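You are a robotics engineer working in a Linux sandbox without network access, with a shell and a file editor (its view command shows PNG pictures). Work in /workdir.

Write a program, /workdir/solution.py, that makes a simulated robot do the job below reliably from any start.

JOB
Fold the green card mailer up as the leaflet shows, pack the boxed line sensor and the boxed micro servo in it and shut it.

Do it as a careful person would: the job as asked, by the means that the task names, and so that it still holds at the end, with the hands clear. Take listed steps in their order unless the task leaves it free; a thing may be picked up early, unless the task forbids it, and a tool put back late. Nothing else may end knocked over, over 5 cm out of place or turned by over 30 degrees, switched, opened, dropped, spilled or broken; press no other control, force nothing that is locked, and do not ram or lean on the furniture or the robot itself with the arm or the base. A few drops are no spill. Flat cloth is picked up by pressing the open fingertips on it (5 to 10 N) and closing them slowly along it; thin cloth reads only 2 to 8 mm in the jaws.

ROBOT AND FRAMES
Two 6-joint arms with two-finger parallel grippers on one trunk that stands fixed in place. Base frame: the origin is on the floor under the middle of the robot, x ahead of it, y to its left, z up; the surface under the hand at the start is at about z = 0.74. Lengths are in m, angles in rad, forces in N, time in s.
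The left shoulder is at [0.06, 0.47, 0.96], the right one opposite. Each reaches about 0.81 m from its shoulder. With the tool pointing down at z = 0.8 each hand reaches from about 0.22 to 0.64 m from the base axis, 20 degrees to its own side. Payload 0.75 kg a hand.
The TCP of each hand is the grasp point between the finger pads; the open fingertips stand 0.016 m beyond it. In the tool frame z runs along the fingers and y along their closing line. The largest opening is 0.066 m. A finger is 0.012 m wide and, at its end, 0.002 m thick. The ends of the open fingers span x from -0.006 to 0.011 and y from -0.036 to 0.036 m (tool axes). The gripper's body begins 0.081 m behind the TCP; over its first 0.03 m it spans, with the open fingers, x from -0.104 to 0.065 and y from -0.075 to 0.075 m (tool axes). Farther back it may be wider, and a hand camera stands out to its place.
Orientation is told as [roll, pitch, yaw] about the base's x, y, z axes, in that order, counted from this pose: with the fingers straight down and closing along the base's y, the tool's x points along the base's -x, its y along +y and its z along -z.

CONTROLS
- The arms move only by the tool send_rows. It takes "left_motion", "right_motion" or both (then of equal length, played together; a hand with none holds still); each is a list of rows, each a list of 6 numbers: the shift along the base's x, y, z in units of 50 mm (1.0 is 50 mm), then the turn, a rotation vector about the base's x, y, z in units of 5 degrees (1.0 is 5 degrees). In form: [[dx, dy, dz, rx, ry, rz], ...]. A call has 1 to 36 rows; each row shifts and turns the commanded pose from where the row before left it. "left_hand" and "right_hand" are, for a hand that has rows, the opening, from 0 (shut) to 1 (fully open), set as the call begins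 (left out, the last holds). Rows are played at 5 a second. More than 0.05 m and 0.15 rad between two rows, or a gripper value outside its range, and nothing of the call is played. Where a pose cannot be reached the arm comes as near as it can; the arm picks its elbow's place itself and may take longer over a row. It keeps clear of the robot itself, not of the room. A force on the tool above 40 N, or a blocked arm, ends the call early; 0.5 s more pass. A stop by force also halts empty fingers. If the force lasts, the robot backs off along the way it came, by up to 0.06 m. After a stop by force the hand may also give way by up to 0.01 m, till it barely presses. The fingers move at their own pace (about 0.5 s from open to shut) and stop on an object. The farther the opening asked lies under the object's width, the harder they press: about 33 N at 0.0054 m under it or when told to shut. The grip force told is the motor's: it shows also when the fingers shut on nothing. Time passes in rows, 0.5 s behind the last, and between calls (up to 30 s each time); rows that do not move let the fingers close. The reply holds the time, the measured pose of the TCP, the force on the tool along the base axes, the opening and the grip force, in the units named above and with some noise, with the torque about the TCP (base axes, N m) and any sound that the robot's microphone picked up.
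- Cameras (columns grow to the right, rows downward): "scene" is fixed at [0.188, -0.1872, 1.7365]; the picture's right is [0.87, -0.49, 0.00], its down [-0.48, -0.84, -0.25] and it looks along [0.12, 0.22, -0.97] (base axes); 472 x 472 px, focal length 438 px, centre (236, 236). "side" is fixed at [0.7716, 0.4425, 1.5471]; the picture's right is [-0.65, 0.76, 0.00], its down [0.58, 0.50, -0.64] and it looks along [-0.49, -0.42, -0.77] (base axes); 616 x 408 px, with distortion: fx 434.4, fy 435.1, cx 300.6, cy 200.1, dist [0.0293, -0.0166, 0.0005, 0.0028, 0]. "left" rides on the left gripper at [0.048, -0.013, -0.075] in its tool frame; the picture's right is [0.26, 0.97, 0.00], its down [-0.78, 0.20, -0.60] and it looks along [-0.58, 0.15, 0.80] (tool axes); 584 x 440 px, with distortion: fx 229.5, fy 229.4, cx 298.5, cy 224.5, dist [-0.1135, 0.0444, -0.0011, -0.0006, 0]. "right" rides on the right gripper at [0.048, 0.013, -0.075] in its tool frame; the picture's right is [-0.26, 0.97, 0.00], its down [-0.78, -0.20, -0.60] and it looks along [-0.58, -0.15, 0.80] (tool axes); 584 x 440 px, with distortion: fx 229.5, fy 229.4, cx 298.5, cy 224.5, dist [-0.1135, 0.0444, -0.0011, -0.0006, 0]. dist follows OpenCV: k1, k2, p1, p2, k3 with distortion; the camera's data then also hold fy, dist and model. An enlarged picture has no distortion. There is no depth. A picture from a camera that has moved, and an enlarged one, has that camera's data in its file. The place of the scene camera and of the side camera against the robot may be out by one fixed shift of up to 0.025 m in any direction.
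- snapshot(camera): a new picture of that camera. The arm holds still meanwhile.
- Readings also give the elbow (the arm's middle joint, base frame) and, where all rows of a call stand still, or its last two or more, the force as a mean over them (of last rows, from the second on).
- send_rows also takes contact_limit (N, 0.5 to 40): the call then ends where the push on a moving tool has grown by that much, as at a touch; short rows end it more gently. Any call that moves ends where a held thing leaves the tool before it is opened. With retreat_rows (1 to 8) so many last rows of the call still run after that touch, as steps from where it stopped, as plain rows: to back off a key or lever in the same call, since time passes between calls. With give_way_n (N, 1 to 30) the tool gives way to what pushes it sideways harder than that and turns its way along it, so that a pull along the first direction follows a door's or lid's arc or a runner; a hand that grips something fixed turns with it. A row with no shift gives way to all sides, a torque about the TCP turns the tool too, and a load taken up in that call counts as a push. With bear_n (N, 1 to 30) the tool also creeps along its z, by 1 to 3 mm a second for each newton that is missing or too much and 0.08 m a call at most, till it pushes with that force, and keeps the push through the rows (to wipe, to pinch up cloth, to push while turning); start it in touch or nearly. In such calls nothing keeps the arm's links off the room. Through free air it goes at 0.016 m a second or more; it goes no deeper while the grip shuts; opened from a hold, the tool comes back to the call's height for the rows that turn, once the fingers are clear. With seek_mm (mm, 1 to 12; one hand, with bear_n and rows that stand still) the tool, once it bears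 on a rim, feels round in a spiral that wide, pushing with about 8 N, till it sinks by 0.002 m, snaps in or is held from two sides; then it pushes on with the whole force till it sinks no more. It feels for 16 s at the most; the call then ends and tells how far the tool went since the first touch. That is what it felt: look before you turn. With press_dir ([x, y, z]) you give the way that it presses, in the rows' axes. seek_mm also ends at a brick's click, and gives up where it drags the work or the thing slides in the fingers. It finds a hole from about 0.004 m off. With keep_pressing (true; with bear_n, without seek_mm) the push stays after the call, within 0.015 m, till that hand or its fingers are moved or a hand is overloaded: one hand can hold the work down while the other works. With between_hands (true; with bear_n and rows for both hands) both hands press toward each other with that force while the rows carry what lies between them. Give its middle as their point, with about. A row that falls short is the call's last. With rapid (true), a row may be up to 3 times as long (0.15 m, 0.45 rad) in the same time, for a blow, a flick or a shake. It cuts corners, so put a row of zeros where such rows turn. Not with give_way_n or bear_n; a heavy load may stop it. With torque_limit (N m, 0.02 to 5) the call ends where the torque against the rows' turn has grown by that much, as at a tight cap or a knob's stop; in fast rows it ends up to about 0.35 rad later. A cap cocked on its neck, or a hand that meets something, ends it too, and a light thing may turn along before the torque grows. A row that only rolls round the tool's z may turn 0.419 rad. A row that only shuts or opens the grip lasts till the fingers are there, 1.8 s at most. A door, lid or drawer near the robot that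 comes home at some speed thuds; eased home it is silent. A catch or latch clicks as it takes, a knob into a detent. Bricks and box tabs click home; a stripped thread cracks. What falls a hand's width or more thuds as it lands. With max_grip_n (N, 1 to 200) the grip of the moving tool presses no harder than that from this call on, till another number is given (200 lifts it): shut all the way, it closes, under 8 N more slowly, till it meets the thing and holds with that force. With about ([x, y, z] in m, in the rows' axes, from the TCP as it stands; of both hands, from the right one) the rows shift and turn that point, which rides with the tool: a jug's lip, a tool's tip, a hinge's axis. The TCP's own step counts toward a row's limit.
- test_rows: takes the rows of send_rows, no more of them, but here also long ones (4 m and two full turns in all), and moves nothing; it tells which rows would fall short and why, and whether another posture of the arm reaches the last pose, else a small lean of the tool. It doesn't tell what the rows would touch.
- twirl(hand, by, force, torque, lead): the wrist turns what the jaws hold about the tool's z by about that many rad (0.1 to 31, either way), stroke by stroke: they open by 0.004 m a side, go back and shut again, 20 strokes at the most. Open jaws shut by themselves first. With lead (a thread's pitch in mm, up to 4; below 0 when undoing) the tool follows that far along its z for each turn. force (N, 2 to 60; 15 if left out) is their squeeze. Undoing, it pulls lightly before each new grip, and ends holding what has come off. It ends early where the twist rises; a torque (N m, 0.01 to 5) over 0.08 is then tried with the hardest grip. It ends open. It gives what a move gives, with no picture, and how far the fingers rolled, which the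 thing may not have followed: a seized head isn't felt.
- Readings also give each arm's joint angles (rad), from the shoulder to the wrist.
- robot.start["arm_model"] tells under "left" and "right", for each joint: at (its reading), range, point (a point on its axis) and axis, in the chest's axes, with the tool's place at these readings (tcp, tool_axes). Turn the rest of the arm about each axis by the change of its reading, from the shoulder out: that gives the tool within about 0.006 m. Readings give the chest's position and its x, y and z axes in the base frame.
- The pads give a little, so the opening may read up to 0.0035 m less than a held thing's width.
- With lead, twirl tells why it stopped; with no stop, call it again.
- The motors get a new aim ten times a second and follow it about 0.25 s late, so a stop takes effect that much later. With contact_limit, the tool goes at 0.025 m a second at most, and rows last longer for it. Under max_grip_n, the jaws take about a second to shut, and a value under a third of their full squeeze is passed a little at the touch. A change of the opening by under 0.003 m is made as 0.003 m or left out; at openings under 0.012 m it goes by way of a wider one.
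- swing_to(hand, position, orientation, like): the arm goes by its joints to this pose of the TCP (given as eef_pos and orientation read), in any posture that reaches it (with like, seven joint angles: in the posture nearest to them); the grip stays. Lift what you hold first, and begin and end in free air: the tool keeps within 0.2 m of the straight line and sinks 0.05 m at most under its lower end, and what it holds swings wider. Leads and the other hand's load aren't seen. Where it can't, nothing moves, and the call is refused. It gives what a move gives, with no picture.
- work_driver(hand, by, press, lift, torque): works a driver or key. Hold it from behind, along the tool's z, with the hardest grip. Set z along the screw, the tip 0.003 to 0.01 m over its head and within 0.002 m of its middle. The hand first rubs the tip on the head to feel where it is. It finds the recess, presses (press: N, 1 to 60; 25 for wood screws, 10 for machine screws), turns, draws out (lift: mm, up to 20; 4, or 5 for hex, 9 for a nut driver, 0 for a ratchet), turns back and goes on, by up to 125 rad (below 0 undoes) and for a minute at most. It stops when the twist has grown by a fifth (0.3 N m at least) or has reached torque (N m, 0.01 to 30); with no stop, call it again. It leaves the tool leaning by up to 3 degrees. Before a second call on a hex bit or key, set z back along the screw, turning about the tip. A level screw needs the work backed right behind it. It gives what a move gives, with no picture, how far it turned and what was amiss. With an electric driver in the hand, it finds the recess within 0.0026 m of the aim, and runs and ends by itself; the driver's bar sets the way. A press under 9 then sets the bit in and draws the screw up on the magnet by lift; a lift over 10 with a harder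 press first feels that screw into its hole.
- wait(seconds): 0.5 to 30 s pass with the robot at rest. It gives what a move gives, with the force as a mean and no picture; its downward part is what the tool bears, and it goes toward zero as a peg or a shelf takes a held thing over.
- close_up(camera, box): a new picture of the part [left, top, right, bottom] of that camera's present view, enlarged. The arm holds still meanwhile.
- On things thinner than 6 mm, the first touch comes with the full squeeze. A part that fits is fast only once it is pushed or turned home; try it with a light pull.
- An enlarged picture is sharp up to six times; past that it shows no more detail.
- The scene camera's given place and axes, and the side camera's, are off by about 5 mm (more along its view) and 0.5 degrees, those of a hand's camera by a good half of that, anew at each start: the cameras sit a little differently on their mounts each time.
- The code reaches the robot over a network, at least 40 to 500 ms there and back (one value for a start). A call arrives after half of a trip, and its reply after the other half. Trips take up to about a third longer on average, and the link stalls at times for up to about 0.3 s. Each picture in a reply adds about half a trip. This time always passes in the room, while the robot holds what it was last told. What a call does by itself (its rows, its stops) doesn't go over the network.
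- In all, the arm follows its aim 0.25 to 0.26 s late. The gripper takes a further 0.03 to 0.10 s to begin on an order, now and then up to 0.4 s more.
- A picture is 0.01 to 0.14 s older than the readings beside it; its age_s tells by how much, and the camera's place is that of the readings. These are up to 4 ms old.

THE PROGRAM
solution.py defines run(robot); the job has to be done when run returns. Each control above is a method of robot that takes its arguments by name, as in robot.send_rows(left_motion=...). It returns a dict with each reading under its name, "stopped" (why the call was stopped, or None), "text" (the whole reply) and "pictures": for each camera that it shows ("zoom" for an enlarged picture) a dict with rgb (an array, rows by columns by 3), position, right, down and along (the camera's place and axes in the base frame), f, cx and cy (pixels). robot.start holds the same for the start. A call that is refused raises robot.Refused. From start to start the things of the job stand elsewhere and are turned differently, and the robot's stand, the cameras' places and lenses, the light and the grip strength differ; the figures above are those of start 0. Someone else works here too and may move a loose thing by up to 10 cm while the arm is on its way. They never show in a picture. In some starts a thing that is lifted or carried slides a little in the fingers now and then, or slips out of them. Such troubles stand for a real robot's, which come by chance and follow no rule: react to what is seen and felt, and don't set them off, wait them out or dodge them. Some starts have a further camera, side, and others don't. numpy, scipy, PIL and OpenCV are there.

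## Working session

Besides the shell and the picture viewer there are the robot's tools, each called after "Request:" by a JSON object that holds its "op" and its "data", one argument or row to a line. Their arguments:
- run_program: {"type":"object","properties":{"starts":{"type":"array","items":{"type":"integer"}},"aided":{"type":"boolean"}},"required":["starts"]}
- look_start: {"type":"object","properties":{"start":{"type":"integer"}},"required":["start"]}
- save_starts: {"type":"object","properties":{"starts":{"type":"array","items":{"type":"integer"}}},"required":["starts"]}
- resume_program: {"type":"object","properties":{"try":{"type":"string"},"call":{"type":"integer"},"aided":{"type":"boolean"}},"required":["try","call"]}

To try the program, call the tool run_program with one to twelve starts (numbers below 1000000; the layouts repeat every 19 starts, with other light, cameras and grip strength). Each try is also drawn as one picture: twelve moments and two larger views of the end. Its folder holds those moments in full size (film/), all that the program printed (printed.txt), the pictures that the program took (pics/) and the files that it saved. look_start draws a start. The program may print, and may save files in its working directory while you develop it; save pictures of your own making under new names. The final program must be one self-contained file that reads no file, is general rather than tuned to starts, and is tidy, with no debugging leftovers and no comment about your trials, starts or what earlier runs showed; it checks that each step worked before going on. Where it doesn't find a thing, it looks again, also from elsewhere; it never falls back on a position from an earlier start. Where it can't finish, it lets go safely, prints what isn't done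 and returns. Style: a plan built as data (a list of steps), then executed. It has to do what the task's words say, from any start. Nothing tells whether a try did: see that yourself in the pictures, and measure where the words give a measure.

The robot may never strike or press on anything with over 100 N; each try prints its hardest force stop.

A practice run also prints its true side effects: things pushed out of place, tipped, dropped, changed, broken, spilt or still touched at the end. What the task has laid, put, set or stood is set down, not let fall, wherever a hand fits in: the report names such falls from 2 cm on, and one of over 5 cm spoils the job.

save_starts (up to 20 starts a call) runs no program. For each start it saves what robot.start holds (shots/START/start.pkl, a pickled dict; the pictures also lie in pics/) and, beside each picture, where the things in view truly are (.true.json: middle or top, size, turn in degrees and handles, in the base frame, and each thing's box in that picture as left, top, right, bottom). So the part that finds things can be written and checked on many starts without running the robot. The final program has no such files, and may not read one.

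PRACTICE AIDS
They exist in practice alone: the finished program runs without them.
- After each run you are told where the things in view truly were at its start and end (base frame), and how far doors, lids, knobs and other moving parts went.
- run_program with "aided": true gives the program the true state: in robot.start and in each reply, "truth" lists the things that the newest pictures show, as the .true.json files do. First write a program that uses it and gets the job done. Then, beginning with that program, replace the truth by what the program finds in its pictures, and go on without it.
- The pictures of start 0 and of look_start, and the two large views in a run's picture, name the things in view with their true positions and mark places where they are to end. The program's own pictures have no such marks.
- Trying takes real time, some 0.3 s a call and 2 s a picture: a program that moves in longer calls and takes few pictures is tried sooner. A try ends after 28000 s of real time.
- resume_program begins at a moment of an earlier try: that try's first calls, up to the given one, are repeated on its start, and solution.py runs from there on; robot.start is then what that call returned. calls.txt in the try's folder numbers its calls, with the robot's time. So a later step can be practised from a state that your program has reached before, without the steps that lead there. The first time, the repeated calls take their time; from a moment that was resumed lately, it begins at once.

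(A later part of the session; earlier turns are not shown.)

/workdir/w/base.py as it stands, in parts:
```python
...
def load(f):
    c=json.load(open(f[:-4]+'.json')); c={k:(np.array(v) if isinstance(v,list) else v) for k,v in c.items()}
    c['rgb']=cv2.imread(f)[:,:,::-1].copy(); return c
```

```bash
cd /workdir/w; cat vis.py cal.py; cat dry.py; cat mk.sh pr.sh tail.py; cat e22.py e23.py e24.py e25.py e26.py; ls ../runs | tail -12; ls ../runs/043*/ | head -50
```

```text
def sample(img,uv):
    uv=np.asarray(uv,np.float32)-0.5
    return cv2.remap(img,uv[...,0],uv[...,1],cv2.INTER_LINEAR,borderMode=cv2.BORDER_CONSTANT,borderValue=(np.nan,)*3)
def is_green(c):
    return (c[...,1]>1.12*c[...,0]+2)&(c[...,1]>1.04*c[...,2])
def moved(cam,d,about):
    """The camera turned by d[3:] about a point and shifted by d[:3]."""
    Q=rv(d[3:]); c=dict(cam); c['position']=about+Q@(cam['position']-about)+d[:3]
    for k in('right','down','along'): c[k]=Q@cam[k]
    return c
def in_view(cam,P):
    d=P-cam['position']; z=d@cam['along']
    return (z>0.02)&(np.hypot(d@cam['right'],d@cam['down'])<1.9*z)
def find_edges(cam,img,P,T,O,N,reach):
    """For rim points (mid-plane), find the card's outline against the bench along the picture normal."""
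    uv=project(cam,P); t=project(cam,P+1e-4*T)-uv; n=np.column_stack([t[:,1],-t[:,0]]); n/=np.linalg.norm(n,axis=1)[:,None]
    n*=np.sign(((project(cam,P+1e-4*O)-uv)*n).sum(1))[:,None]
    w=((project(cam,P+CARD/2*N)-uv)*n).sum(1)
    Q=P+np.sign(w)[:,None]*CARD/2*N; uv=project(cam,Q)
    facing=((cam['position']-P)*O).sum(1)>0
    gap=np.where(facing,np.round(2*np.abs(w)),0).astype(int).clip(0,20)+3
    m=24; s=np.arange(-reach-m,reach+5); c=sample(img,uv[:,None]+s[None,:,None]*n[:,None])
    red=c[...,0]; k=np.arange(m,m+2*reach+1); i=np.arange(len(P))[:,None]
    step=(red[:,k+1]-red[:,k-1])/(red[:,k+1]+red[:,k-1]+40)
    green=is_green(c); out=c[:,k+3]
    ok=green[i,k[None]-gap[:,None]]&~green[:,k+3]&(out[...,0]>70)&(out[...,0]>out[...,1]*0.93)
    grad=np.nan_to_num(red[:,2:]-red[:,:-2])
    score=np.where(ok&(step>0.05),grad[:,k-1],0)*(1-0.5*np.abs(k-m-reach)/reach)
    j=score.argmax(1); i=i[:,0]; good=score[i,j]>0; j=j+m-1
    a,b,c_=grad[i,j-1],grad[i,j],grad[i,j+1]
    sub=np.clip(0.5*(a-c_)/np.minimum(a-2*b+c_,-1e-3),-1,1)
    return Q[good],n[good],((uv*n).sum(1)+s[j+1]+sub)[good]
def rim_points(pose,fold,panels):
    names,P,T,O,free=RIM; put=place_panels(pose,fold); out=[]
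    for n in panels:
        k=(names==n)&free; R,t=put[n]
        out.append((P[k]@R.T+t,T[k]@R.T,O[k]@R.T,np.tile(R[:,2],(k.sum(),1))))
    return [np.vstack(x) for x in zip(*out)]
def solve(res,x,prior,soft,rounds=4):
    """Robust Gauss-Newton: res(x) in pixels, prior = sigma of x about zero."""
    for _ in range(rounds):
        r=res(x); J=np.column_stack([(res(x+d)-r)/d.sum() for d in np.diag(np.minimum(prior*1e-3,1e-4))])
        w=1/(1+(r/soft)**2); H=(J.T*w)@J/9+np.diag(prior**-2.)
        x=x-np.linalg.solve(H,(J.T*w)@r/9+x/prior**2)
    return x,res(x),np.linalg.inv(H)
def fit_camera(cam,pose,fold,panels,about,prior,reaches=(24,14,8,4,3)):
    img=cv2.GaussianBlur(cam['rgb'].astype(np.float32),(0,0),0.6); pts=rim_points(pose,fold,panels); x=np.zeros(6)
    for reach in reaches:
        c=moved(cam,x,about); k=in_view(c,pts[0])
        if k.sum()<12: return None
        Q,n,d=find_edges(c,img,*[p[k] for p in pts],reach)
        if len(d)<12: return None
        x,r,C=solve(lambda x:(project(moved(cam,x,about),Q)*n).sum(1)-d,x,prior,reach/6)
    return x,r,C,Q
TABLE=0.74
def bench_map(cam,values,x0,y0,nx,ny,cell):
    """Resample per-pixel values onto a grid on the bench (rows along x, columns along y)."""
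    X,Y=np.meshgrid(x0+cell*np.arange(nx),y0+cell*np.arange(ny),indexing='ij')
    P=np.column_stack([X.ravel(),Y.ravel(),np.full(X.size,TABLE+CARD/2)]); k=in_view(cam,P); uv=np.full((len(P),2),-9.)
    uv[k]=project(cam,P[k]); return np.nan_to_num(sample(values,uv.reshape(nx,ny,2)))
def is_bench(c): return (c[...,0]>70)&(c[...,0]>0.97*c[...,1])
def match_blank(cam,centre,span,yaws,cell=0.003):
    """Best flat-blank pose (x, y, yaw) for the green in a picture, and the share of the blank that agrees."""
    img=cv2.GaussianBlur(cam['rgb'].astype(np.float32),(0,0),0.8); r=int(0.31/cell); n=int(span/cell)
    vote=bench_map(cam,is_green(img).astype(np.float32)-is_bench(img),centre[0]-(r+n)*cell,centre[1]-(r+n)*cell,2*(r+n)+1,2*(r+n)+1,cell)
    best=(-1,None)
    for yaw in yaws:
        m=np.zeros((2*r+1,2*r+1),np.uint8)
        for _,_,_,poly in PANELS.values(): cv2.fillPoly(m,[np.round((poly@rz(yaw).T)[:,1::-1]/cell+r).astype(np.int32)],1)
        t=2.0*m-cv2.dilate(m,np.ones((13,13),np.uint8)); s=cv2.matchTemplate(vote,t.astype(np.float32),cv2.TM_CCORR)/np.abs(t).sum()
        i,j=np.unravel_index(s.argmax(),s.shape)
        if s[i,j]>best[0]: best=(s[i,j],np.array([centre[0]+(i-n)*cell,centre[1]+(j-n)*cell,yaw]))
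    return best[1],best[0]
def axes(cam): return np.column_stack([cam['right'],cam['down'],cam['along']])
def with_pose(cam,p,A): return dict(cam,position=p,right=A[:,0],down=A[:,1],along=A[:,2])
def hand_camera(cam,h,q,cal):
    """Where a hand's camera truly is; cal = joint offsets, mount shift, mount turn."""
    (p0,Ra),(p1,Rb)=fk(h,q)[:2],fk(h,q+cal[:6])[:2]
    return with_pose(cam,p1+Rb@(Ra.T@(cam['position']-p0)+cal[6:9]),Rb@rv(cal[9:12])@Ra.T@axes(cam))
def in_box(cam,pose):
    Q=rz(-pose[2]); return with_pose(cam,Q@(cam['position']-[pose[0],pose[1],TABLE+CARD/2]),Q@axes(cam))
FLAT=(0,0,0,0)
def sight_blank(cam,pose,coarse):
    """Measure a camera's pose against the flat blank. -> (camera in the blank's frame, pivot, whitening matrix)"""
    if coarse:
        pose,share=match_blank(cam,pose,0.06,pose[2]+np.radians(np.arange(-10,11,2)))
        if share<0.08: return None
    c=in_box(cam,pose); about=c['position']-c['along']*c['position'][2]/min(c['along'][2],-0.7)
    prior=np.array([.02]*3+[.08]*3) if coarse else np.array([.008]*3+[.03]*3)
    fit=fit_camera(c,FLAT,{},list(PANELS),about,prior,(24,16,10,6,4,3) if coarse else (14,8,4,3))
    if fit is None or len(fit[1])<50 or np.median(np.abs(fit[1]))>0.3: return None
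    C=fit[2]*0.05+np.diag([2.5e-4]*3+[1.5e-3]*3)**2
    return moved(c,fit[0],about),about,np.linalg.inv(np.linalg.cholesky(C))
def pose_gap(c,seen,about):
    D=axes(c)@axes(seen).T
    return np.r_[c['position']-about-D@(seen['position']-about),logm(D)]
CAL_PRIOR=np.array([.03,.015,.015,.06,.04,.08]+[.003]*3+[.005]*3)
def bundle(sights,pose,cal,sigma=(.03,.03,.05)):
    """Joint offsets and camera mounts of both arms, and the blank's pose, from sights of the flat blank."""
    def res(x):
        c={'left':x[3:15],'right':x[15:]}
        return np.concatenate([(x[:3]-pose)/sigma,c['left']/CAL_PRIOR,c['right']/CAL_PRIOR]+
            [W@pose_gap(in_box(hand_camera(cam,h,q,c[h]),x[:3]),seen,about) for h,q,cam,(seen,about,W) in sights])
    x=np.r_[pose,cal['left'],cal['right']]
    for k in range(5):
        r=res(x); J=np.column_stack([(res(x+d)-r)/1e-6 for d in np.eye(27)*1e-6]); w=np.ones(len(r))
        if k>1: w[27:]=np.repeat((1+(r[27:].reshape(-1,6)**2).sum(1)/25)**-0.5,6)
        x=x-np.linalg.lstsq(J*w[:,None],r*w,rcond=None)[0]
    return x[:3],{'left':x[3:15],'right':x[15:]},res(x)[27:],np.linalg.inv(J.T@J)
"""Kinematic dry run: python3 w/dry.py solution.py [run call]"""
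import sys,pickle,os,json,io,contextlib
src=open(sys.argv[1]).read(); os.makedirs('/tmp/dry',exist_ok=True); os.chdir('/tmp/dry')
G={'__name__':'x'}; exec(src,G); globals().update({k:v for k,v in G.items() if not k.startswith('__')})
from scipy.spatial import cKDTree
def boxpts(x,y,z,n=4): return np.array([(a,b,c) for a in np.linspace(*x,n) for b in np.linspace(*y,n+2) for c in np.linspace(*z,3)])
def grip_pts(g):
    P=[boxpts((-20,25),(-65,65),(-111,-81)),boxpts((-25,25),(-22,22),(-200,-111)),boxpts((-104,-55),(-22,22),(-130,-81)),boxpts((35,65),(-28,28),(-100,-72))]
    for s in(1,-1):
        for d in(0,10,25,45,70,97):
            w=min(d*.38,24)
            P.append(np.array([(x,s*(33.3*g+y),15.6-d) for x in(-1.3-w,8.45+w) for y in(d*.115,1.3+min(d*.34,38))]))
    return np.vstack(P)*1e-3
BOX={'rail':((-20,25),(-65,65),(-111,-81)),'body':((-28,28),(-25,25),(-260,-111)),'d405':((-104,-20),(-22,22),(-130,-81)),'pod':((25,65),(-28,28),(-100,-72))}
def panel_pts():
    out={}
    for n,(_,_,_,poly) in PANELS.items():
        g=np.array([(a,b,0) for a in np.arange(-.114,.28,.006) for b in np.arange(-.222,.222,.006)])
        out[n]=np.vstack([g[inside(poly,g)],RIM[1][RIM[0]==n]])
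    return out
PP=panel_pts()
def card_gap(h,q,g,d,fold):
    p,R=fk(h,q)[:2]; out={}
    for n,(Q,t) in place_panels((*d.M[:2],0.7415,d.yaw),fold).items():
        X=((PP[n]@Q.T+t-p)@R)*1e3
        for k,b in BOX.items():
            b=np.array(b); out[h[0]+k+'-'+n]=np.linalg.norm(np.maximum(0,np.maximum(b[:,0]-X,X-b[:,1])),axis=1).min()
        dd=15.6-X[:,2]; m=(dd>25)&(dd<100)
        if m.any():
            X=X[m]; dd=dd[m]; w=np.minimum(.38*dd,24); y=np.abs(X[:,1])-33.3*g
            out[h[0]+'finger-'+n]=np.maximum(np.abs(X[:,0]-3.6)-4.9-w,np.maximum(.115*dd-y,y-1.3-np.minimum(.34*dd,38))).min()
    return out
class Fake:
    class Refused(Exception): pass
    def __init__(s):
        s.start=pickle.load(open('/workdir/shots/7/start.pkl','rb')); s.t=0; s.g={'left':1,'right':1}
        if len(sys.argv)>2:
            T={l.split()[0]:float(l.split()[1]) for l in open(f'/workdir/runs/{sys.argv[2]}/calls.txt')}[sys.argv[3]]
            s.start=[r for r in (json.loads(l)['r'] for l in open(f'/workdir/runs/{sys.argv[2]}/log.jsonl')) if r['time_s']<=T+.06][-1]; s.t=s.start['time_s']; sys.stderr.write(f'from {s.t}\n')
        s.start['truth']=s.start.get('truth',[])+[t for t in pickle.load(open('/workdir/shots/7/start.pkl','rb')).get('truth',json.load(open('/workdir/shots/7/pics/000_scene.true.json')) if 0 else []) if 'boxed' in t['name']]
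        s.r=dict(s.start); s.r.pop('pictures',0); s.truth=s.r.get('truth',[]); s.rig=None
    def reply(s): return dict(s.r,time_s=s.t,stopped=None,text='')
    def pts(s,h,q):
        p,R=fk(h,q)[:2]; return p+grip_pts(s.g[h])@R.T
    def send_rows(s,**k):
        rig=sys._getframe(1).f_locals.get('s'); Q=sys._getframe(1).f_locals['Q']; i0=sys._getframe(1).f_locals['i']; n=max(len(k.get(h+'_motion',[])) for h in SIDES)
        for h in SIDES: s.g[h]=k.get(h+'_hand',s.g[h])
        worst={'table':9,'plate':9,'hands':9,'q4':9,'lim':9}
        f=sys._getframe(2).f_locals; d=f['s']; gaps={}; N=len(list(Q.values())[0])
        for i in range(n):
            q={h:(Q[h][i0+i][:6] if h in Q else rig.arm[h].aim+rig.arm[h].off) for h in SIDES}; P={h:s.pts(h,q[h]) for h in SIDES}
            worst['hands']=min(worst['hands'],cKDTree(P['left']).query(P['right'])[0].min())
            if d.fold is not None:
                t=(i0+i+1)/N; fold={k:d.was.get(k,0)+(v-d.was.get(k,0))*t for k,v in d.fold.items()}
                for h in SIDES:
                    for k2,v in card_gap(h,q[h],s.g[h],d,fold).items(): gaps[k2]=min(gaps.get(k2,99),v)
            for h in Q:
                b=P[h][:288]; worst['table']=min(worst['table'],b[:,2].min()-0.74)
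                worst['plate']=min(worst['plate'],np.maximum(P[h][:,0]-0.177,P[h][:,2]-0.833).min()); worst['q4']=min(worst['q4'],abs(q[h][4]))
                worst['lim']=min(worst['lim'],(q[h]-[-3,-1.815,0.035,-3.05,-1.83,-3.05]).min(),([3,1.22,3.107,3.05,2.2,3.05]-q[h]).min(),(q[h][2]-0.45))
        bad=[f'{a}={v*(1e3 if a in("table","plate","hands") else 1):.2f}' for a,v in worst.items() if v<{'table':.012,'plate':.035,'hands':.02,'q4':.22,'lim':.15}[a]]
        bad+=[f'{a}={v:.0f}' for a,v in gaps.items() if v<(3 if 'finger' in a else 8)]
        s.t+=n*.2+.7
        for h in Q:
            q=rig.arm[h].aim; p,R=fk(h,q)[:2]; s.r[h+'_eef_pos']=list(p); s.r[h+'_orientation']=list(rpy_of(R)); s.r[h+'_joint angles']=list(np.insert(q,2,0)); s.r[h+'_grip_width']=s.g[h]*.066
        f=sys._getframe(2).f_locals
        if bad or '-v' in os.environ.get('V',''): sys.stderr.write(f"{f.get('tag','')} n={n} {' '.join(bad)} "+' '.join(h[0]+f3(rig.arm[h].aim,2) for h in Q)+'\n')
        return s.reply()
    def wait(s,seconds): s.t+=seconds; return s.reply()
    def snapshot(s,**k): s.t+=.3; return {'pictures':{}}
    close_up=snapshot
r=Fake()
with contextlib.redirect_stdout(io.StringIO()): G['run'](r)
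print('sim time',round(r.t))
#!/bin/bash
# usage: w/mk.sh eN [run call]
cd /workdir; cat w/base.py w/kin.py w/model.py w/arm.py w/steps.py w/$1.py w/tail.py > solution.py; shift; python3 w/dry.py solution.py "$@"
#!/bin/bash
sed -E 's/ (L|R)(backear|frontear|outer|inner)=[0-9]+//g; s/ front=90//; s/lidwing/w/g; s/tuckflap/tuck/' /workdir/runs/$1*/printed.txt | sed -n "${2:-1,200}p" | cut -c1-${3:-200}
def run(robot):
    try: main(robot)
    except Halt: print('HALT')
def main(robot):
    d=Dev(robot); w=wing_lift(d)
    if w<25: return
    break_front(d,w); crank_back(d); push_back(d); drag(d,(0.398,0,0)); push_front(d)
    ears(d); d.side=-1; ears(d); nudge(d); side_up(d); side_roll(d)
    d.side=1; side_up(d); side_roll(d)
    d.go('park',0.2,L=[((-40,300,200),T(0,0,300))],R=[((-40,-300,200),T(0,0,240))],by_joints=True); d.look('end')
def main(robot):
    d=Dev(robot,run='037_start7'); d.fold={'front':90,'back':88,'Lwing':5,'Lfear':-20,'Rfear':-20,'Lbear':-33,'Rbear':-33}
    ears(d); d.side=-1; ears(d)
    if min(d.ang['front'],d.ang['back'])<85: nudge(d)
    side_up(d); side_roll(d)
    d.side=1; side_up(d); side_roll(d)
    d.go('park',0.2,L=[((-40,300,200),T(0,0,300))],R=[((-40,-300,200),T(0,0,240))],by_joints=True); d.look('end')
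def main(robot):
    d=Dev(robot,run='038_start7'); d.fold={'front':90,'back':88,'Lwing':5,'Lfear':90,'Rfear':90,'Lbear':90,'Rbear':90,'Router':90,'Rtop':90,'Rinner':50}
    d.side=-1; side_lock(d)
    d.side=1; side_up(d); side_roll(d)
    d.go('park',0.2,L=[((-40,300,200),T(0,0,300))],R=[((-40,-300,200),T(0,0,240))],by_joints=True); d.look('end')
def main(robot):
    d=Dev(robot,run='039_start7'); d.fold={'front':90,'back':90,'Lwing':4,**{s+k:90 for s in 'LR' for k in('fear','bear','outer','top','inner')}}
    d.side=-1; seat(d); d.side=1; seat(d)
    pack(d,'servo',37,36); d.side=-1; pack(d,'sensor',33,44)
    d.side=1; wing(d,8); d.side=-1; wing(d,0,peak=3); d.side=1
    ledge(d); tuck(d); shut(d)
    d.go('park',0.2,L=[((-40,300,200),T(0,0,300))],R=[((-40,-300,200),T(0,0,240))],by_joints=True); d.look('end')
def main(robot):
    d=Dev(robot,run='041_start7'); d.fold={'front':90,'back':87,'Lwing':4,**{s+k:90 for s in 'LR' for k in('fear','bear','outer','top','inner')}}
    d.side=1; wing(d,8); d.side=-1; wing(d,0,peak=3); d.side=1
    ledge(d); tuck(d); shut(d)
    d.go('park',0.2,L=[((-40,300,200),T(0,0,300))],R=[((-40,-300,200),T(0,0,240))],by_joints=True); d.look('end')
034_start7
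035_start7
036_start0
036_start7
037_start0
037_start7
038_start7
039_start7
040_start7
041_start7
042_start7
043_start7
calls.txt
film
film.png
log.jsonl
look_0389.1_item_left.pkl
look_0389.1_item_right.pkl
look_0389.1_item_scene.pkl
look_0402.0_carry_left.pkl
look_0402.0_carry_right.pkl
look_0402.0_carry_scene.pkl
look_0412.4_item_left.pkl
look_0412.4_item_right.pkl
look_0412.4_item_scene.pkl
look_0426.8_carry_left.pkl
look_0426.8_carry_right.pkl
look_0426.8_carry_scene.pkl
look_0440.0_wing_left.pkl
look_0440.0_wing_right.pkl
look_0440.0_wing_scene.pkl
look_0453.4_wing150_left.pkl
look_0453.4_wing150_right.pkl
look_0453.4_wing150_scene.pkl
look_0477.0_wing_left.pkl
look_0477.0_wing_right.pkl
look_0477.0_wing_scene.pkl
look_0490.5_wing150_left.pkl
look_0490.5_wing150_right.pkl
look_0490.5_wing150_scene.pkl
look_0514.3_ledge_left.pkl
look_0514.3_ledge_right.pkl
look_0514.3_ledge_scene.pkl
look_0536.2_corner_left.pkl
look_0536.2_corner_right.pkl
look_0536.2_corner_scene.pkl
look_0583.6_end_left.pkl
look_0583.6_end_right.pkl
look_0583.6_end_scene.pkl
pics
printed.txt
solution.py
```

```bash
cd /workdir; ls runs/03[789]* runs/04* | grep -c look; ls runs/037*/ runs/039*/ | grep look | grep scene; cat shots/7/pics/*scene.true.json | head -80; python3 -c "import sys,cv2,scipy,numpy; print(sys.version,cv2.__version__,scipy.__version__,numpy.__version__)"
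```

```text
165
look_0002.5_wing_scene.pkl
look_0002.3_wing_scene.pkl
look_0024.2_pinch_scene.pkl
look_0044.5_crank_scene.pkl
look_0067.4_back_scene.pkl
look_0105.5_drag_scene.pkl
look_0116.3_front_scene.pkl
look_0147.0_ears_scene.pkl
look_0201.4_ears_scene.pkl
look_0308.6_shut_scene.pkl
look_0316.2_side_scene.pkl
look_0341.8_roll_scene.pkl
look_0358.4_shut_scene.pkl
look_0366.1_end_scene.pkl
{"time_s": 0.0, "things": [{"name": "green card mailer", "centre": [0.355, 0.01, 0.741], "size": [0.186, 0.108, 0.003], "yaw": -90.0, "tilt": 0, "foot_top_z": [0.74, 0.743], "box": [189, 211, 279, 270]}, {"name": "boxed line sensor", "centre": [0.456, -0.285, 0.748], "size": [0.072, 0.044, 0.016], "yaw": -122.0, "tilt": 0, "foot_top_z": [0.74, 0.756], "box": [83, 285, 123, 318]}, {"name": "green card mailer inside", "top": [0.359, 0.01, 0.743], "size": [0.142, 0.081], "yaw": -90.0}, {"name": "boxed micro servo", "centre": [0.414, 0.328, 0.748], "size": [0.058, 0.036, 0.017], "yaw": -103.0, "tilt": 0, "foot_top_z": [0.74, 0.757], "box": [366, 238, 395, 258]}, {"name": "green card mailer left outer wall", "centre": [0.355, 0.133, 0.741], "moves": "turns", "axis": [1.0, 0.0, 0.0], "pivot": [0.355, 0.104, 0.741], "now": -0.0, "shut_open": [90.0, 0.0], "box": [272, 207, 306, 259]}, {"name": "green card mailer left wall top", "centre": [0.355, 0.166, 0.741], "moves": "turns", "axis": [1.0, 0.0, 0.0], "pivot": [0.355, 0.163, 0.741], "now": 0.0, "shut_open": [90.0, 0.0], "box": [299, 209, 308, 254]}, {"name": "green card mailer left front ear", "centre": [0.273, 0.124, 0.741], "handles": [[0.277, 0.142, 0.741]], "moves": "turns", "axis": [1.0, 0.0, 0.0], "pivot": [0.271, 0.1, 0.741], "now": -0.0, "shut_open": [90.0, 0.0], "box": [267, 187, 292, 210]}, {"name": "green card mailer left inner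 wall", "centre": [0.355, 0.199, 0.741], "handles": [[0.355, 0.22, 0.741]], "moves": "turns", "axis": [1.0, 0.0, 0.0], "pivot": [0.355, 0.17, 0.741], "now": 0.0, "shut_open": [90.0, 0.0], "box": [301, 208, 321, 254]}, {"name": "green card mailer left back ear", "centre": [0.437, 0.124, 0.741], "handles": [[0.434, 0.142, 0.741]], "moves": "turns", "axis": [1.0, 0.0, 0.0], "pivot": [0.44, 0.1, 0.741], "now": 0.0, "shut_open": [90.0, 0.0], "box": [277, 258, 302, 285]}, {"name": "green card mailer right wall top", "centre": [0.355, -0.145, 0.741], "moves": "turns", "axis": [-1.0, 0.0, 0.0], "pivot": [0.355, -0.142, 0.741], "now": 0.0, "shut_open": [90.0, 0.0], "box": [160, 226, 167, 272]}, {"name": "green card mailer right outer wall", "centre": [0.355, -0.113, 0.741], "moves": "turns", "axis": [-1.0, 0.0, 0.0], "pivot": [0.355, -0.083, 0.741], "now": -0.0, "shut_open": [90.0, 0.0], "box": [162, 221, 194, 273]}, {"name": "green card mailer right inner wall", "centre": [0.355, -0.178, 0.741], "handles": [[0.355, -0.199, 0.741]], "moves": "turns", "axis": [-1.0, 0.0, 0.0], "pivot": [0.355, -0.149, 0.741], "now": 0.0, "shut_open": [90.0, 0.0], "box": [136, 226, 164, 274]}, {"name": "green card mailer right front ear", "centre": [0.273, -0.103, 0.741], "handles": [[0.277, -0.121, 0.741]], "moves": "turns", "axis": [-1.0, 0.0, 0.0], "pivot": [0.271, -0.079, 0.741], "now": -0.0, "shut_open": [90.0, 0.0], "box": [167, 196, 191, 222]}, {"name": "green card mailer front wall", "centre": [0.272, 0.01, 0.741], "moves": "turns", "axis": [0.0, 1.0, 0.0], "pivot": [0.301, 0.01, 0.741], "now": 0.0, "shut_open": [90.0, 0.0], "box": [188, 186, 271, 221]}, {"name": "green card mailer right back ear", "centre": [0.438, -0.103, 0.741], "handles": [[0.434, -0.121, 0.741]], "moves": "turns", "axis":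 [-1.0, 0.0, 0.0], "pivot": [0.44, -0.079, 0.741], "now": 0.0, "shut_open": [90.0, 0.0], "box": [174, 271, 199, 296]}, {"name": "green card mailer back wall", "centre": [0.439, 0.01, 0.741], "moves": "turns", "axis": [0.0, -1.0, 0.0], "pivot": [0.409, 0.01, 0.741], "now": -0.0, "shut_open": [90.0, 0.0], "box": [196, 259, 281, 296]}]}3.13.15 (main, Aug  5 2026, 12:25:43) [GCC 15.3.0] 4.12.0 1.16.1 2.3.5
```

View /workdir/runs/043_start7/film.png

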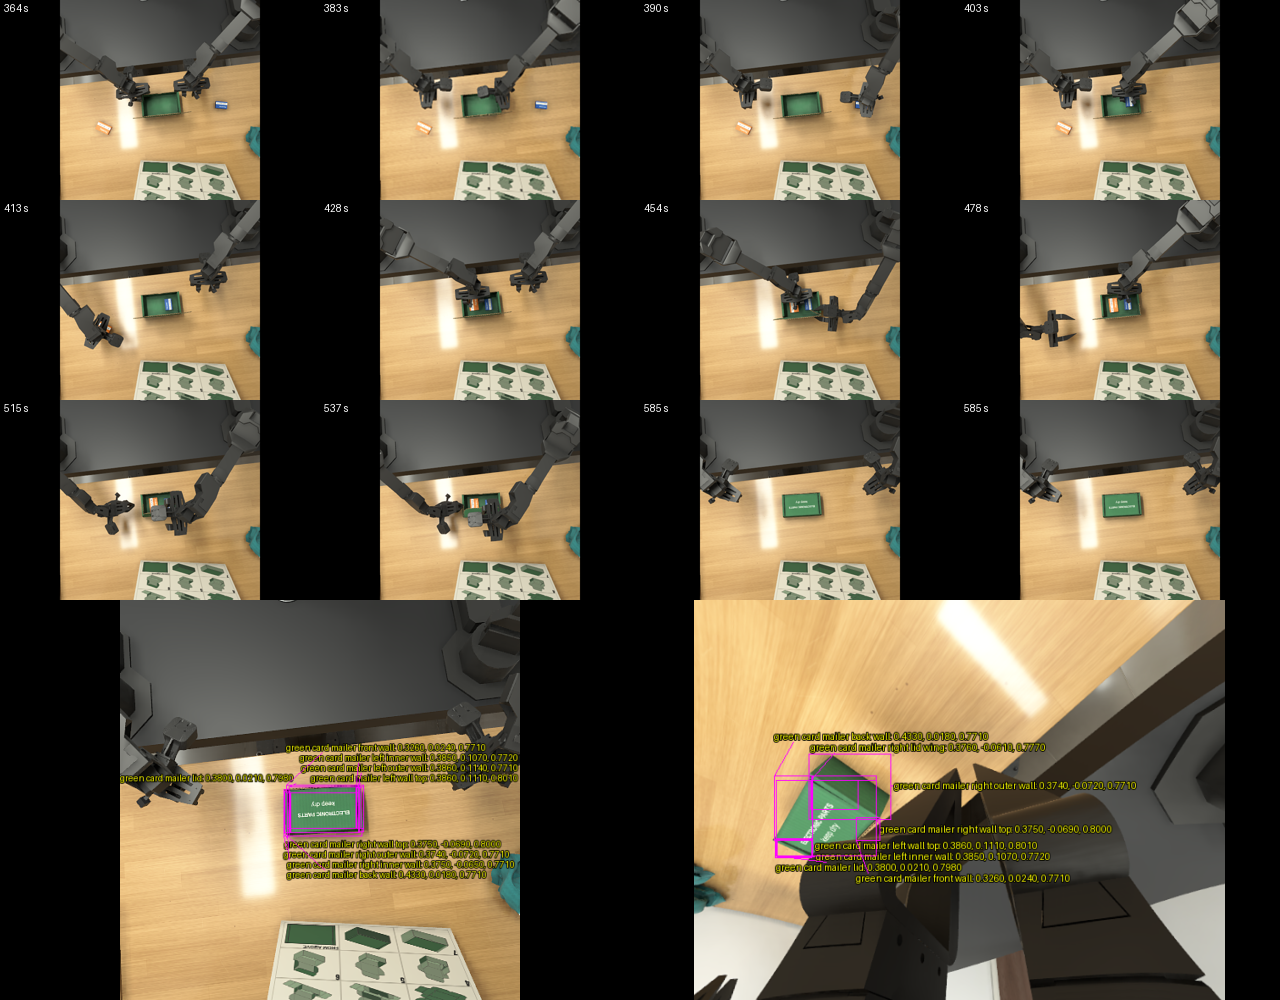

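```bash
cd /workdir; cat w/mont.py; cat > /tmp/lk.py <<'E'
import pickle,glob,cv2,numpy as np,sys
fs=sorted(glob.glob('/workdir/runs/037_start7/look_*'))+sorted(glob.glob('/workdir/runs/043_start7/look_*'))
sel=[f for f in fs if any(k in f for k in('0002.3','0116.3','0201.4','0583.6'))]
ims=[]
for f in sel:
    d=pickle.load(open(f,'rb')); c=list(d['r']['pictures'].values())[0]; im=c['rgb'][:,:,::-1]; ims.append(cv2.resize(im,(480,380)))
print(sel)
cv2.imwrite('/tmp/m.png',np.vstack([np.hstack(ims[i:i+3]) for i in range(0,len(ims),3)]))
E
python3 /tmp/lk.py; cat w/e17.py w/e18.py; sed -n 1,40p w/t3.py; sed -n 1,30p w/e6.py
```

```text
import sys,cv2,numpy as np,glob
# usage: mont.py out cols height files...
out,cols,H=sys.argv[1],int(sys.argv[2]),int(sys.argv[3])
ims=[]
for f in sys.argv[4:]:
    im=cv2.imread(f); im=cv2.resize(im,(int(im.shape[1]*H/im.shape[0]),H),interpolation=cv2.INTER_AREA if im.shape[0]>H else cv2.INTER_CUBIC)
    cv2.putText(im,f.split('/')[-1][:-4],(3,14),0,0.5,(0,0,255),1); ims.append(im)
rows=[np.hstack(ims[i:i+cols]) for i in range(0,len(ims),cols)]
W=max(r.shape[1] for r in rows)
cv2.imwrite(out,np.vstack([np.pad(r,((0,0),(0,W-r.shape[1]),(0,0))) for r in rows]))
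['/workdir/runs/037_start7/look_0002.3_wing_left.pkl', '/workdir/runs/037_start7/look_0002.3_wing_right.pkl', '/workdir/runs/037_start7/look_0002.3_wing_scene.pkl', '/workdir/runs/037_start7/look_0116.3_front_left.pkl', '/workdir/runs/037_start7/look_0116.3_front_right.pkl', '/workdir/runs/037_start7/look_0116.3_front_scene.pkl', '/workdir/runs/037_start7/look_0201.4_ears_left.pkl', '/workdir/runs/037_start7/look_0201.4_ears_right.pkl', '/workdir/runs/037_start7/look_0201.4_ears_scene.pkl', '/workdir/runs/043_start7/look_0583.6_end_left.pkl', '/workdir/runs/043_start7/look_0583.6_end_right.pkl', '/workdir/runs/043_start7/look_0583.6_end_scene.pkl']
def main(robot):
    d=Dev(robot,run='024_start7'); d.fold={'front':26,'back':124,'lid':4,'Lwing':28}
    press_back(d); drag(d,(0.395,0,0)); push_front(d)
    d.go('up',0.15,L=[((-66,0,110),T(-8,16,0))],R=[((0,-182,8),T(0,-33,180)),((0,-182,40),T(0,-33,180))],quiet=True)
    ears(d); d.side=-1; ears(d,nudge=True); d.shot('scene','side')
def main(robot):
    d=Dev(robot,run='027_start7'); d.fold={'front':71,'back':71,'lid':5,'Lwing':28,'Lfear':83,'Lbear':78,'Rfear':83,'Rbear':61}
    d.hand('R').bias[:]=0
    d.side=-1; nudge(d); d.fold.update(front=83,back=81); d.side=1; side_up(d); side_roll(d); d.shot('left','side')
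for f in('base','kin','arm','model','vis','cal'): exec(open(f'w/{f}.py').read())
import sys,glob,pickle
for st,true in ((7,(0.3552,0.0104,0)),(0,(0.3322,-0.0519,0.003))):
    L=[json.loads(l) for l in open(f'runs/010_start{st}/log.jsonl')]
    sc=load(f'runs/010_start{st}/pics/000_scene.png'); t0=time.time()
    pose,share=match_blank(sc,(0.35,0),0.25,np.radians(np.arange(-180,180,4)))
    cal={h:np.zeros(12) for h in SIDES}; S=[]
    for i in range(26):
        for h in SIDES:
            cam=load(sorted(glob.glob(f'runs/010_start{st}/pics/*{h}.png'))[1+i]); q=np.delete(L[i+1]['r'][h+'_joint angles'],2)
            s=sight_blank(hand_camera(cam,h,q,cal[h]),pose,sum(x[0]==h for x in S)<3)
            if s: S.append((h,q,cam,s))
        if i<5 or i in(7,25):
            pose,cal,r,C=bundle(S,pose,cal)
            if i in(2,4,7,25): print(i,len(S),f3(pose*1e3),f3(cal['left']*1e3,0),f3(cal['right']*1e3,0),r.std().round(2),round(time.time()-t0,1))
    G=np.array([pose_gap(in_box(hand_camera(cam,h,q,cal[h]),pose),s[0],s[1]) for h,q,cam,s in S]); print(f3(G.std(0)*1e3,2),f3(np.median(np.abs(G),0)*1.48e3,2))
    pose,cal,r,C=bundle(S,np.array(true),cal,(3e-4,3e-4,2e-3));print(f3(pose*1e3),f3(cal['left']*1e3,0),f3(cal['right']*1e3,0),r.std().round(2))
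    G=np.array([pose_gap(in_box(hand_camera(cam,h,q,cal[h]),pose),s[0],s[1]) for h,q,cam,s in S]); print(f3(G.std(0)*1e3,2),f3(np.median(np.abs(G),0)*1.48e3,2))
    pickle.dump((pose,cal),open(f'w/cal{st}.pkl','wb'))
pose,cal=pickle.load(open('w/cal7.pkl','rb'))
L=[json.loads(l) for l in open('runs/011_start7/log.jsonl')]
for name,k in(('014',9),('023',16),('027',19),('032',22)):
    r=L[k]['r']; cam=load(f'runs/011_start7/pics/{name}_left.png'); q=np.delete(r['left_joint angles'],2); c=hand_camera(cam,'left',q,cal['left']); s=sight_blank(c,pose,False)
    P,R=tip_of('left',q+cal['left'][:6]); Pc=s[0]['position']+axes(s[0])@axes(c).T@(P+R[:,1]*0.0333-c['position'])
    print(r['time_s'],f3(pose_gap(in_box(c,pose),s[0],s[1])*1e3),state(r),'pad in box',f3(Pc*1e3+[0,0,1.5]))
def run(robot):
    d=Dev(robot,run='012_start7'); R=lean(-90,30,(0,1,0))
    d.go('up',0.15,L=[((-78,80,90),lean(-90,8,(0,1,0))),((-78,150,70),R)],grip={'left':1},quiet=True)
    d.go('shut',0.15,L=[((-78,145,28),R)],grip={'left':0},learn=True,rest=1)
    def at(a,r=33,off=3): c,s=cs(a); return ((-78,89.9+r*c+off*s,1.5+r*s-off*c),R)
    prev=50
    for a,hold in ((120,5),(120,15),(120,30),(120,30),(120,30),(120,30)):
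        d.go(f'to{a}',0.06,L=[at(x) for x in np.linspace(max(prev,60),a,5)],rest=1)
        t0=time.time(); d.rig.take(robot.wait(seconds=hold)); print(hold,'real',round(time.time()-t0,1))
        d.go(f'  back',0.08,L=[at(x) for x in np.linspace(a,55,4)],rest=1)
```

View /tmp/m.png

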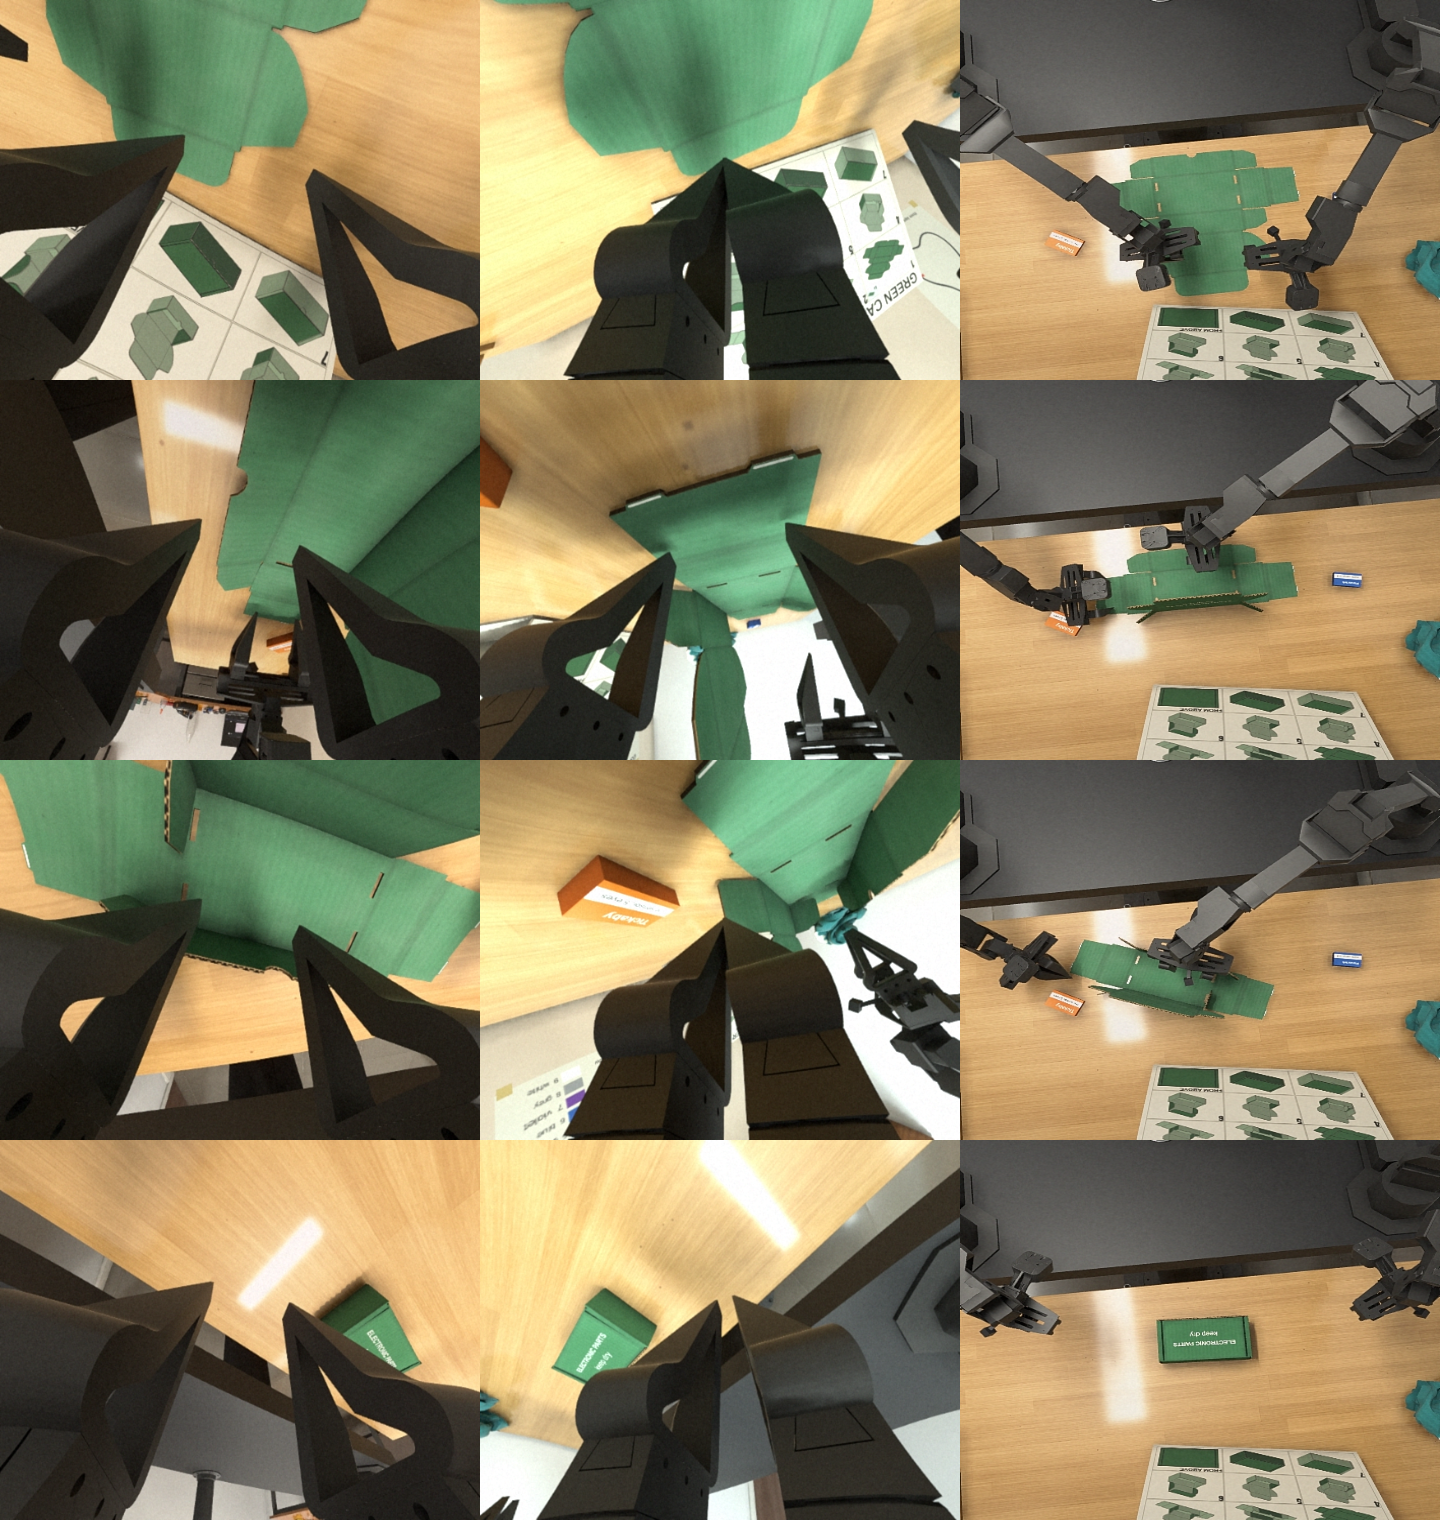

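```bash
cd /workdir; for r in 037_start7 038_start7 039_start7 043_start7; do echo == $r; sed -E 's/^([a-zA-Z0-9]+) .*(M\[[^]]*\][-0-9]+\/[0-9]+).*/\1 \2/' runs/$r/printed.txt | grep ' M\[' | awk '{k=$2$3$4; if(k!=p) printf "%s | ", $0; else printf "%s, ",$1; p=k}' | cut -c1-2500; echo; done; grep -l "010\|calib" w/e*.py; cat runs/010_start7/solution.py | tail -22
```

```text
== 037_start7
arc M[357 10 742]-93/0 | in M[358 11 741]-93/0 | f25 M[352 11 765]-93/26 | f68 M[329 18 786]-89/54 | f30 M[350 13 767]-92/27 | f0 M[357 7 744]-92/3 | b55 M[357 7 742]-92/0 | b105 M[355 8 741]-91/0 | held M[354 9 741]-90/0 | ret M[353 9 741]-90/0 | over M[352 6 742]-90/0 | p125, p150 M[352 6 741]-90/0 | held, held M[351 6 741]-89/0 | ret M[350 6 742]-89/0 | drag M[395 1 742]-90/0 | up M[396 1 742]-90/0 | f90 M[403 2 742]-92/0 | f145 M[406 3 741]-93/0 | held, held, ret M[408 3 741]-94/0 | e145 M[398 -10 741]-93/0 | fix, held, ret, e145 M[410 -24 741]-99/0 | fix M[428 -43 742]-106/0 | held M[428 -44 741]-106/0 | ret M[434 -50 741]-111/0 | e145 M[417 -35 741]-115/0 | 

== 038_start7
e145 M[402 -5 741]-93/0 | fix, held, ret, e145, fix, held, ret, e145 M[392 0 741]-94/0 | fix, held M[391 0 741]-94/0 | ret, e145 M[392 0 741]-94/0 | fix, held, ret, nf M[387 7 741]-94/0 | nb M[388 7 741]-94/0 | away, mini M[384 11 741]-94/0 | back M[381 15 741]-94/0 | in, a15 M[380 16 741]-94/0 | a35 M[380 17 741]-94/0 | a90 M[384 22 741]-91/0 | t25 M[383 23 741]-91/0 | t55 M[382 25 741]-91/0 | rel M[381 26 741]-91/0 | c1 M[381 27 741]-91/0 | c2, c3, c4 M[381 28 741]-91/0 | sq28 M[381 31 741]-91/0 | sq17 M[381 32 742]-91/0 | sq0 M[382 32 742]-91/0 | held, open M[382 27 741]-91/0 | up M[351 15 784]-90/31 | land M[379 104 743]-86/1 | 

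== 039_start7
sq27 M[381 29 741]-91/0 | sq0 M[382 34 742]-91/0 | open M[382 33 741]-91/0 | up, mini M[381 32 741]-91/0 | back M[380 30 741]-92/0 | in M[380 29 741]-92/0 | a15 M[380 28 741]-92/0 | a35, a90, t25 M[378 26 741]-92/0 | t55 M[376 24 741]-92/0 | rel M[375 23 741]-92/0 | c1 M[375 22 741]-92/0 | c2, c3 M[375 21 741]-92/0 | c4 M[375 22 741]-92/0 | sq27 M[375 20 741]-92/0 | sq0 M[376 16 743]-91/1 | open M[376 17 741]-91/0 | up, park, 

== 043_start7
seat M[377 17 742]-91/0 | seat M[377 17 743]-91/1 | down M[377 17 741]-91/0 | carry, set, down M[377 18 741]-91/0 | carry, set, w30 M[377 17 741]-91/0 | w130, sq, sq, held M[376 17 741]-91/0 | ret, away M[375 15 741]-91/0 | w30 M[374 16 741]-91/0 | w130, sq, sq, held, ret, away M[374 17 741]-91/0 | touch, t35 M[378 19 743]-93/1 | t85 M[379 19 741]-94/0 | out M[380 20 741]-94/0 | t105, t116, phi70, phi55, phi40, phi30, phi20, let, press M[380 21 741]-94/0 | held M[380 21 741]-93/0 | up, up M[380 21 741]-94/0 | held, park, 

    def sample(h,prev):
        g=1 if h=='left' else -1
        while True:
            P=np.array([rng.uniform(.33,.50),g*rng.uniform(0.07,.24),rng.uniform(.78,.86)])
            if prev is not None and rng.random()<0.5: P=np.clip(prev+rng.normal(0,.012,3),[.33,-1,.78],[.5,1,.86]); P[1]=g*max(g*P[1],0.07)
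            az=rng.uniform(-120,10)*g; R=lean(az,rng.uniform(8,45),rz(rng.uniform(-1.2,0.6)*g)@[0,1,0])
            p,R=tip(P,R); q=ik(h,p,R)
            if q is None or q[4]<0.3 or abs(q[3])>1.7 or abs(q[5])>2.3 or q[2]<0.6 or q[1]>1.1: continue
            pts=np.array([p+R@[x,y,z] for x in(-.12,.07) for y in(-.08,.08) for z in(-.08,-.15)])
            if (pts[:,0]<0.24).any() or (g*pts[:,1]<0.02).any() or (pts[:,2]<.79).any(): continue
            return P,q
    prev={'left':None,'right':None}
    mv('park',left=[((0.36,0.2,0.92),R0)],right=[((0.36,-0.2,0.92),R0)],speed=0.04)
    for i in range(26):
        k={}
        for h in prev:
            q0=ik(h,*b.cmd[h]); prev[h],q=sample(h,prev[h])
            k[h]=[fk(h,q0+(q-q0)*s)[:2] for s in np.linspace(0,1,7)[1:]]
        r=b.move(speed=0.04,turn=0.14,settle=1,**k)
        if extra(r): print(i,extra(r))
        for h in prev: robot.snapshot(camera=h)
    print('real',time.time()-t0)
```

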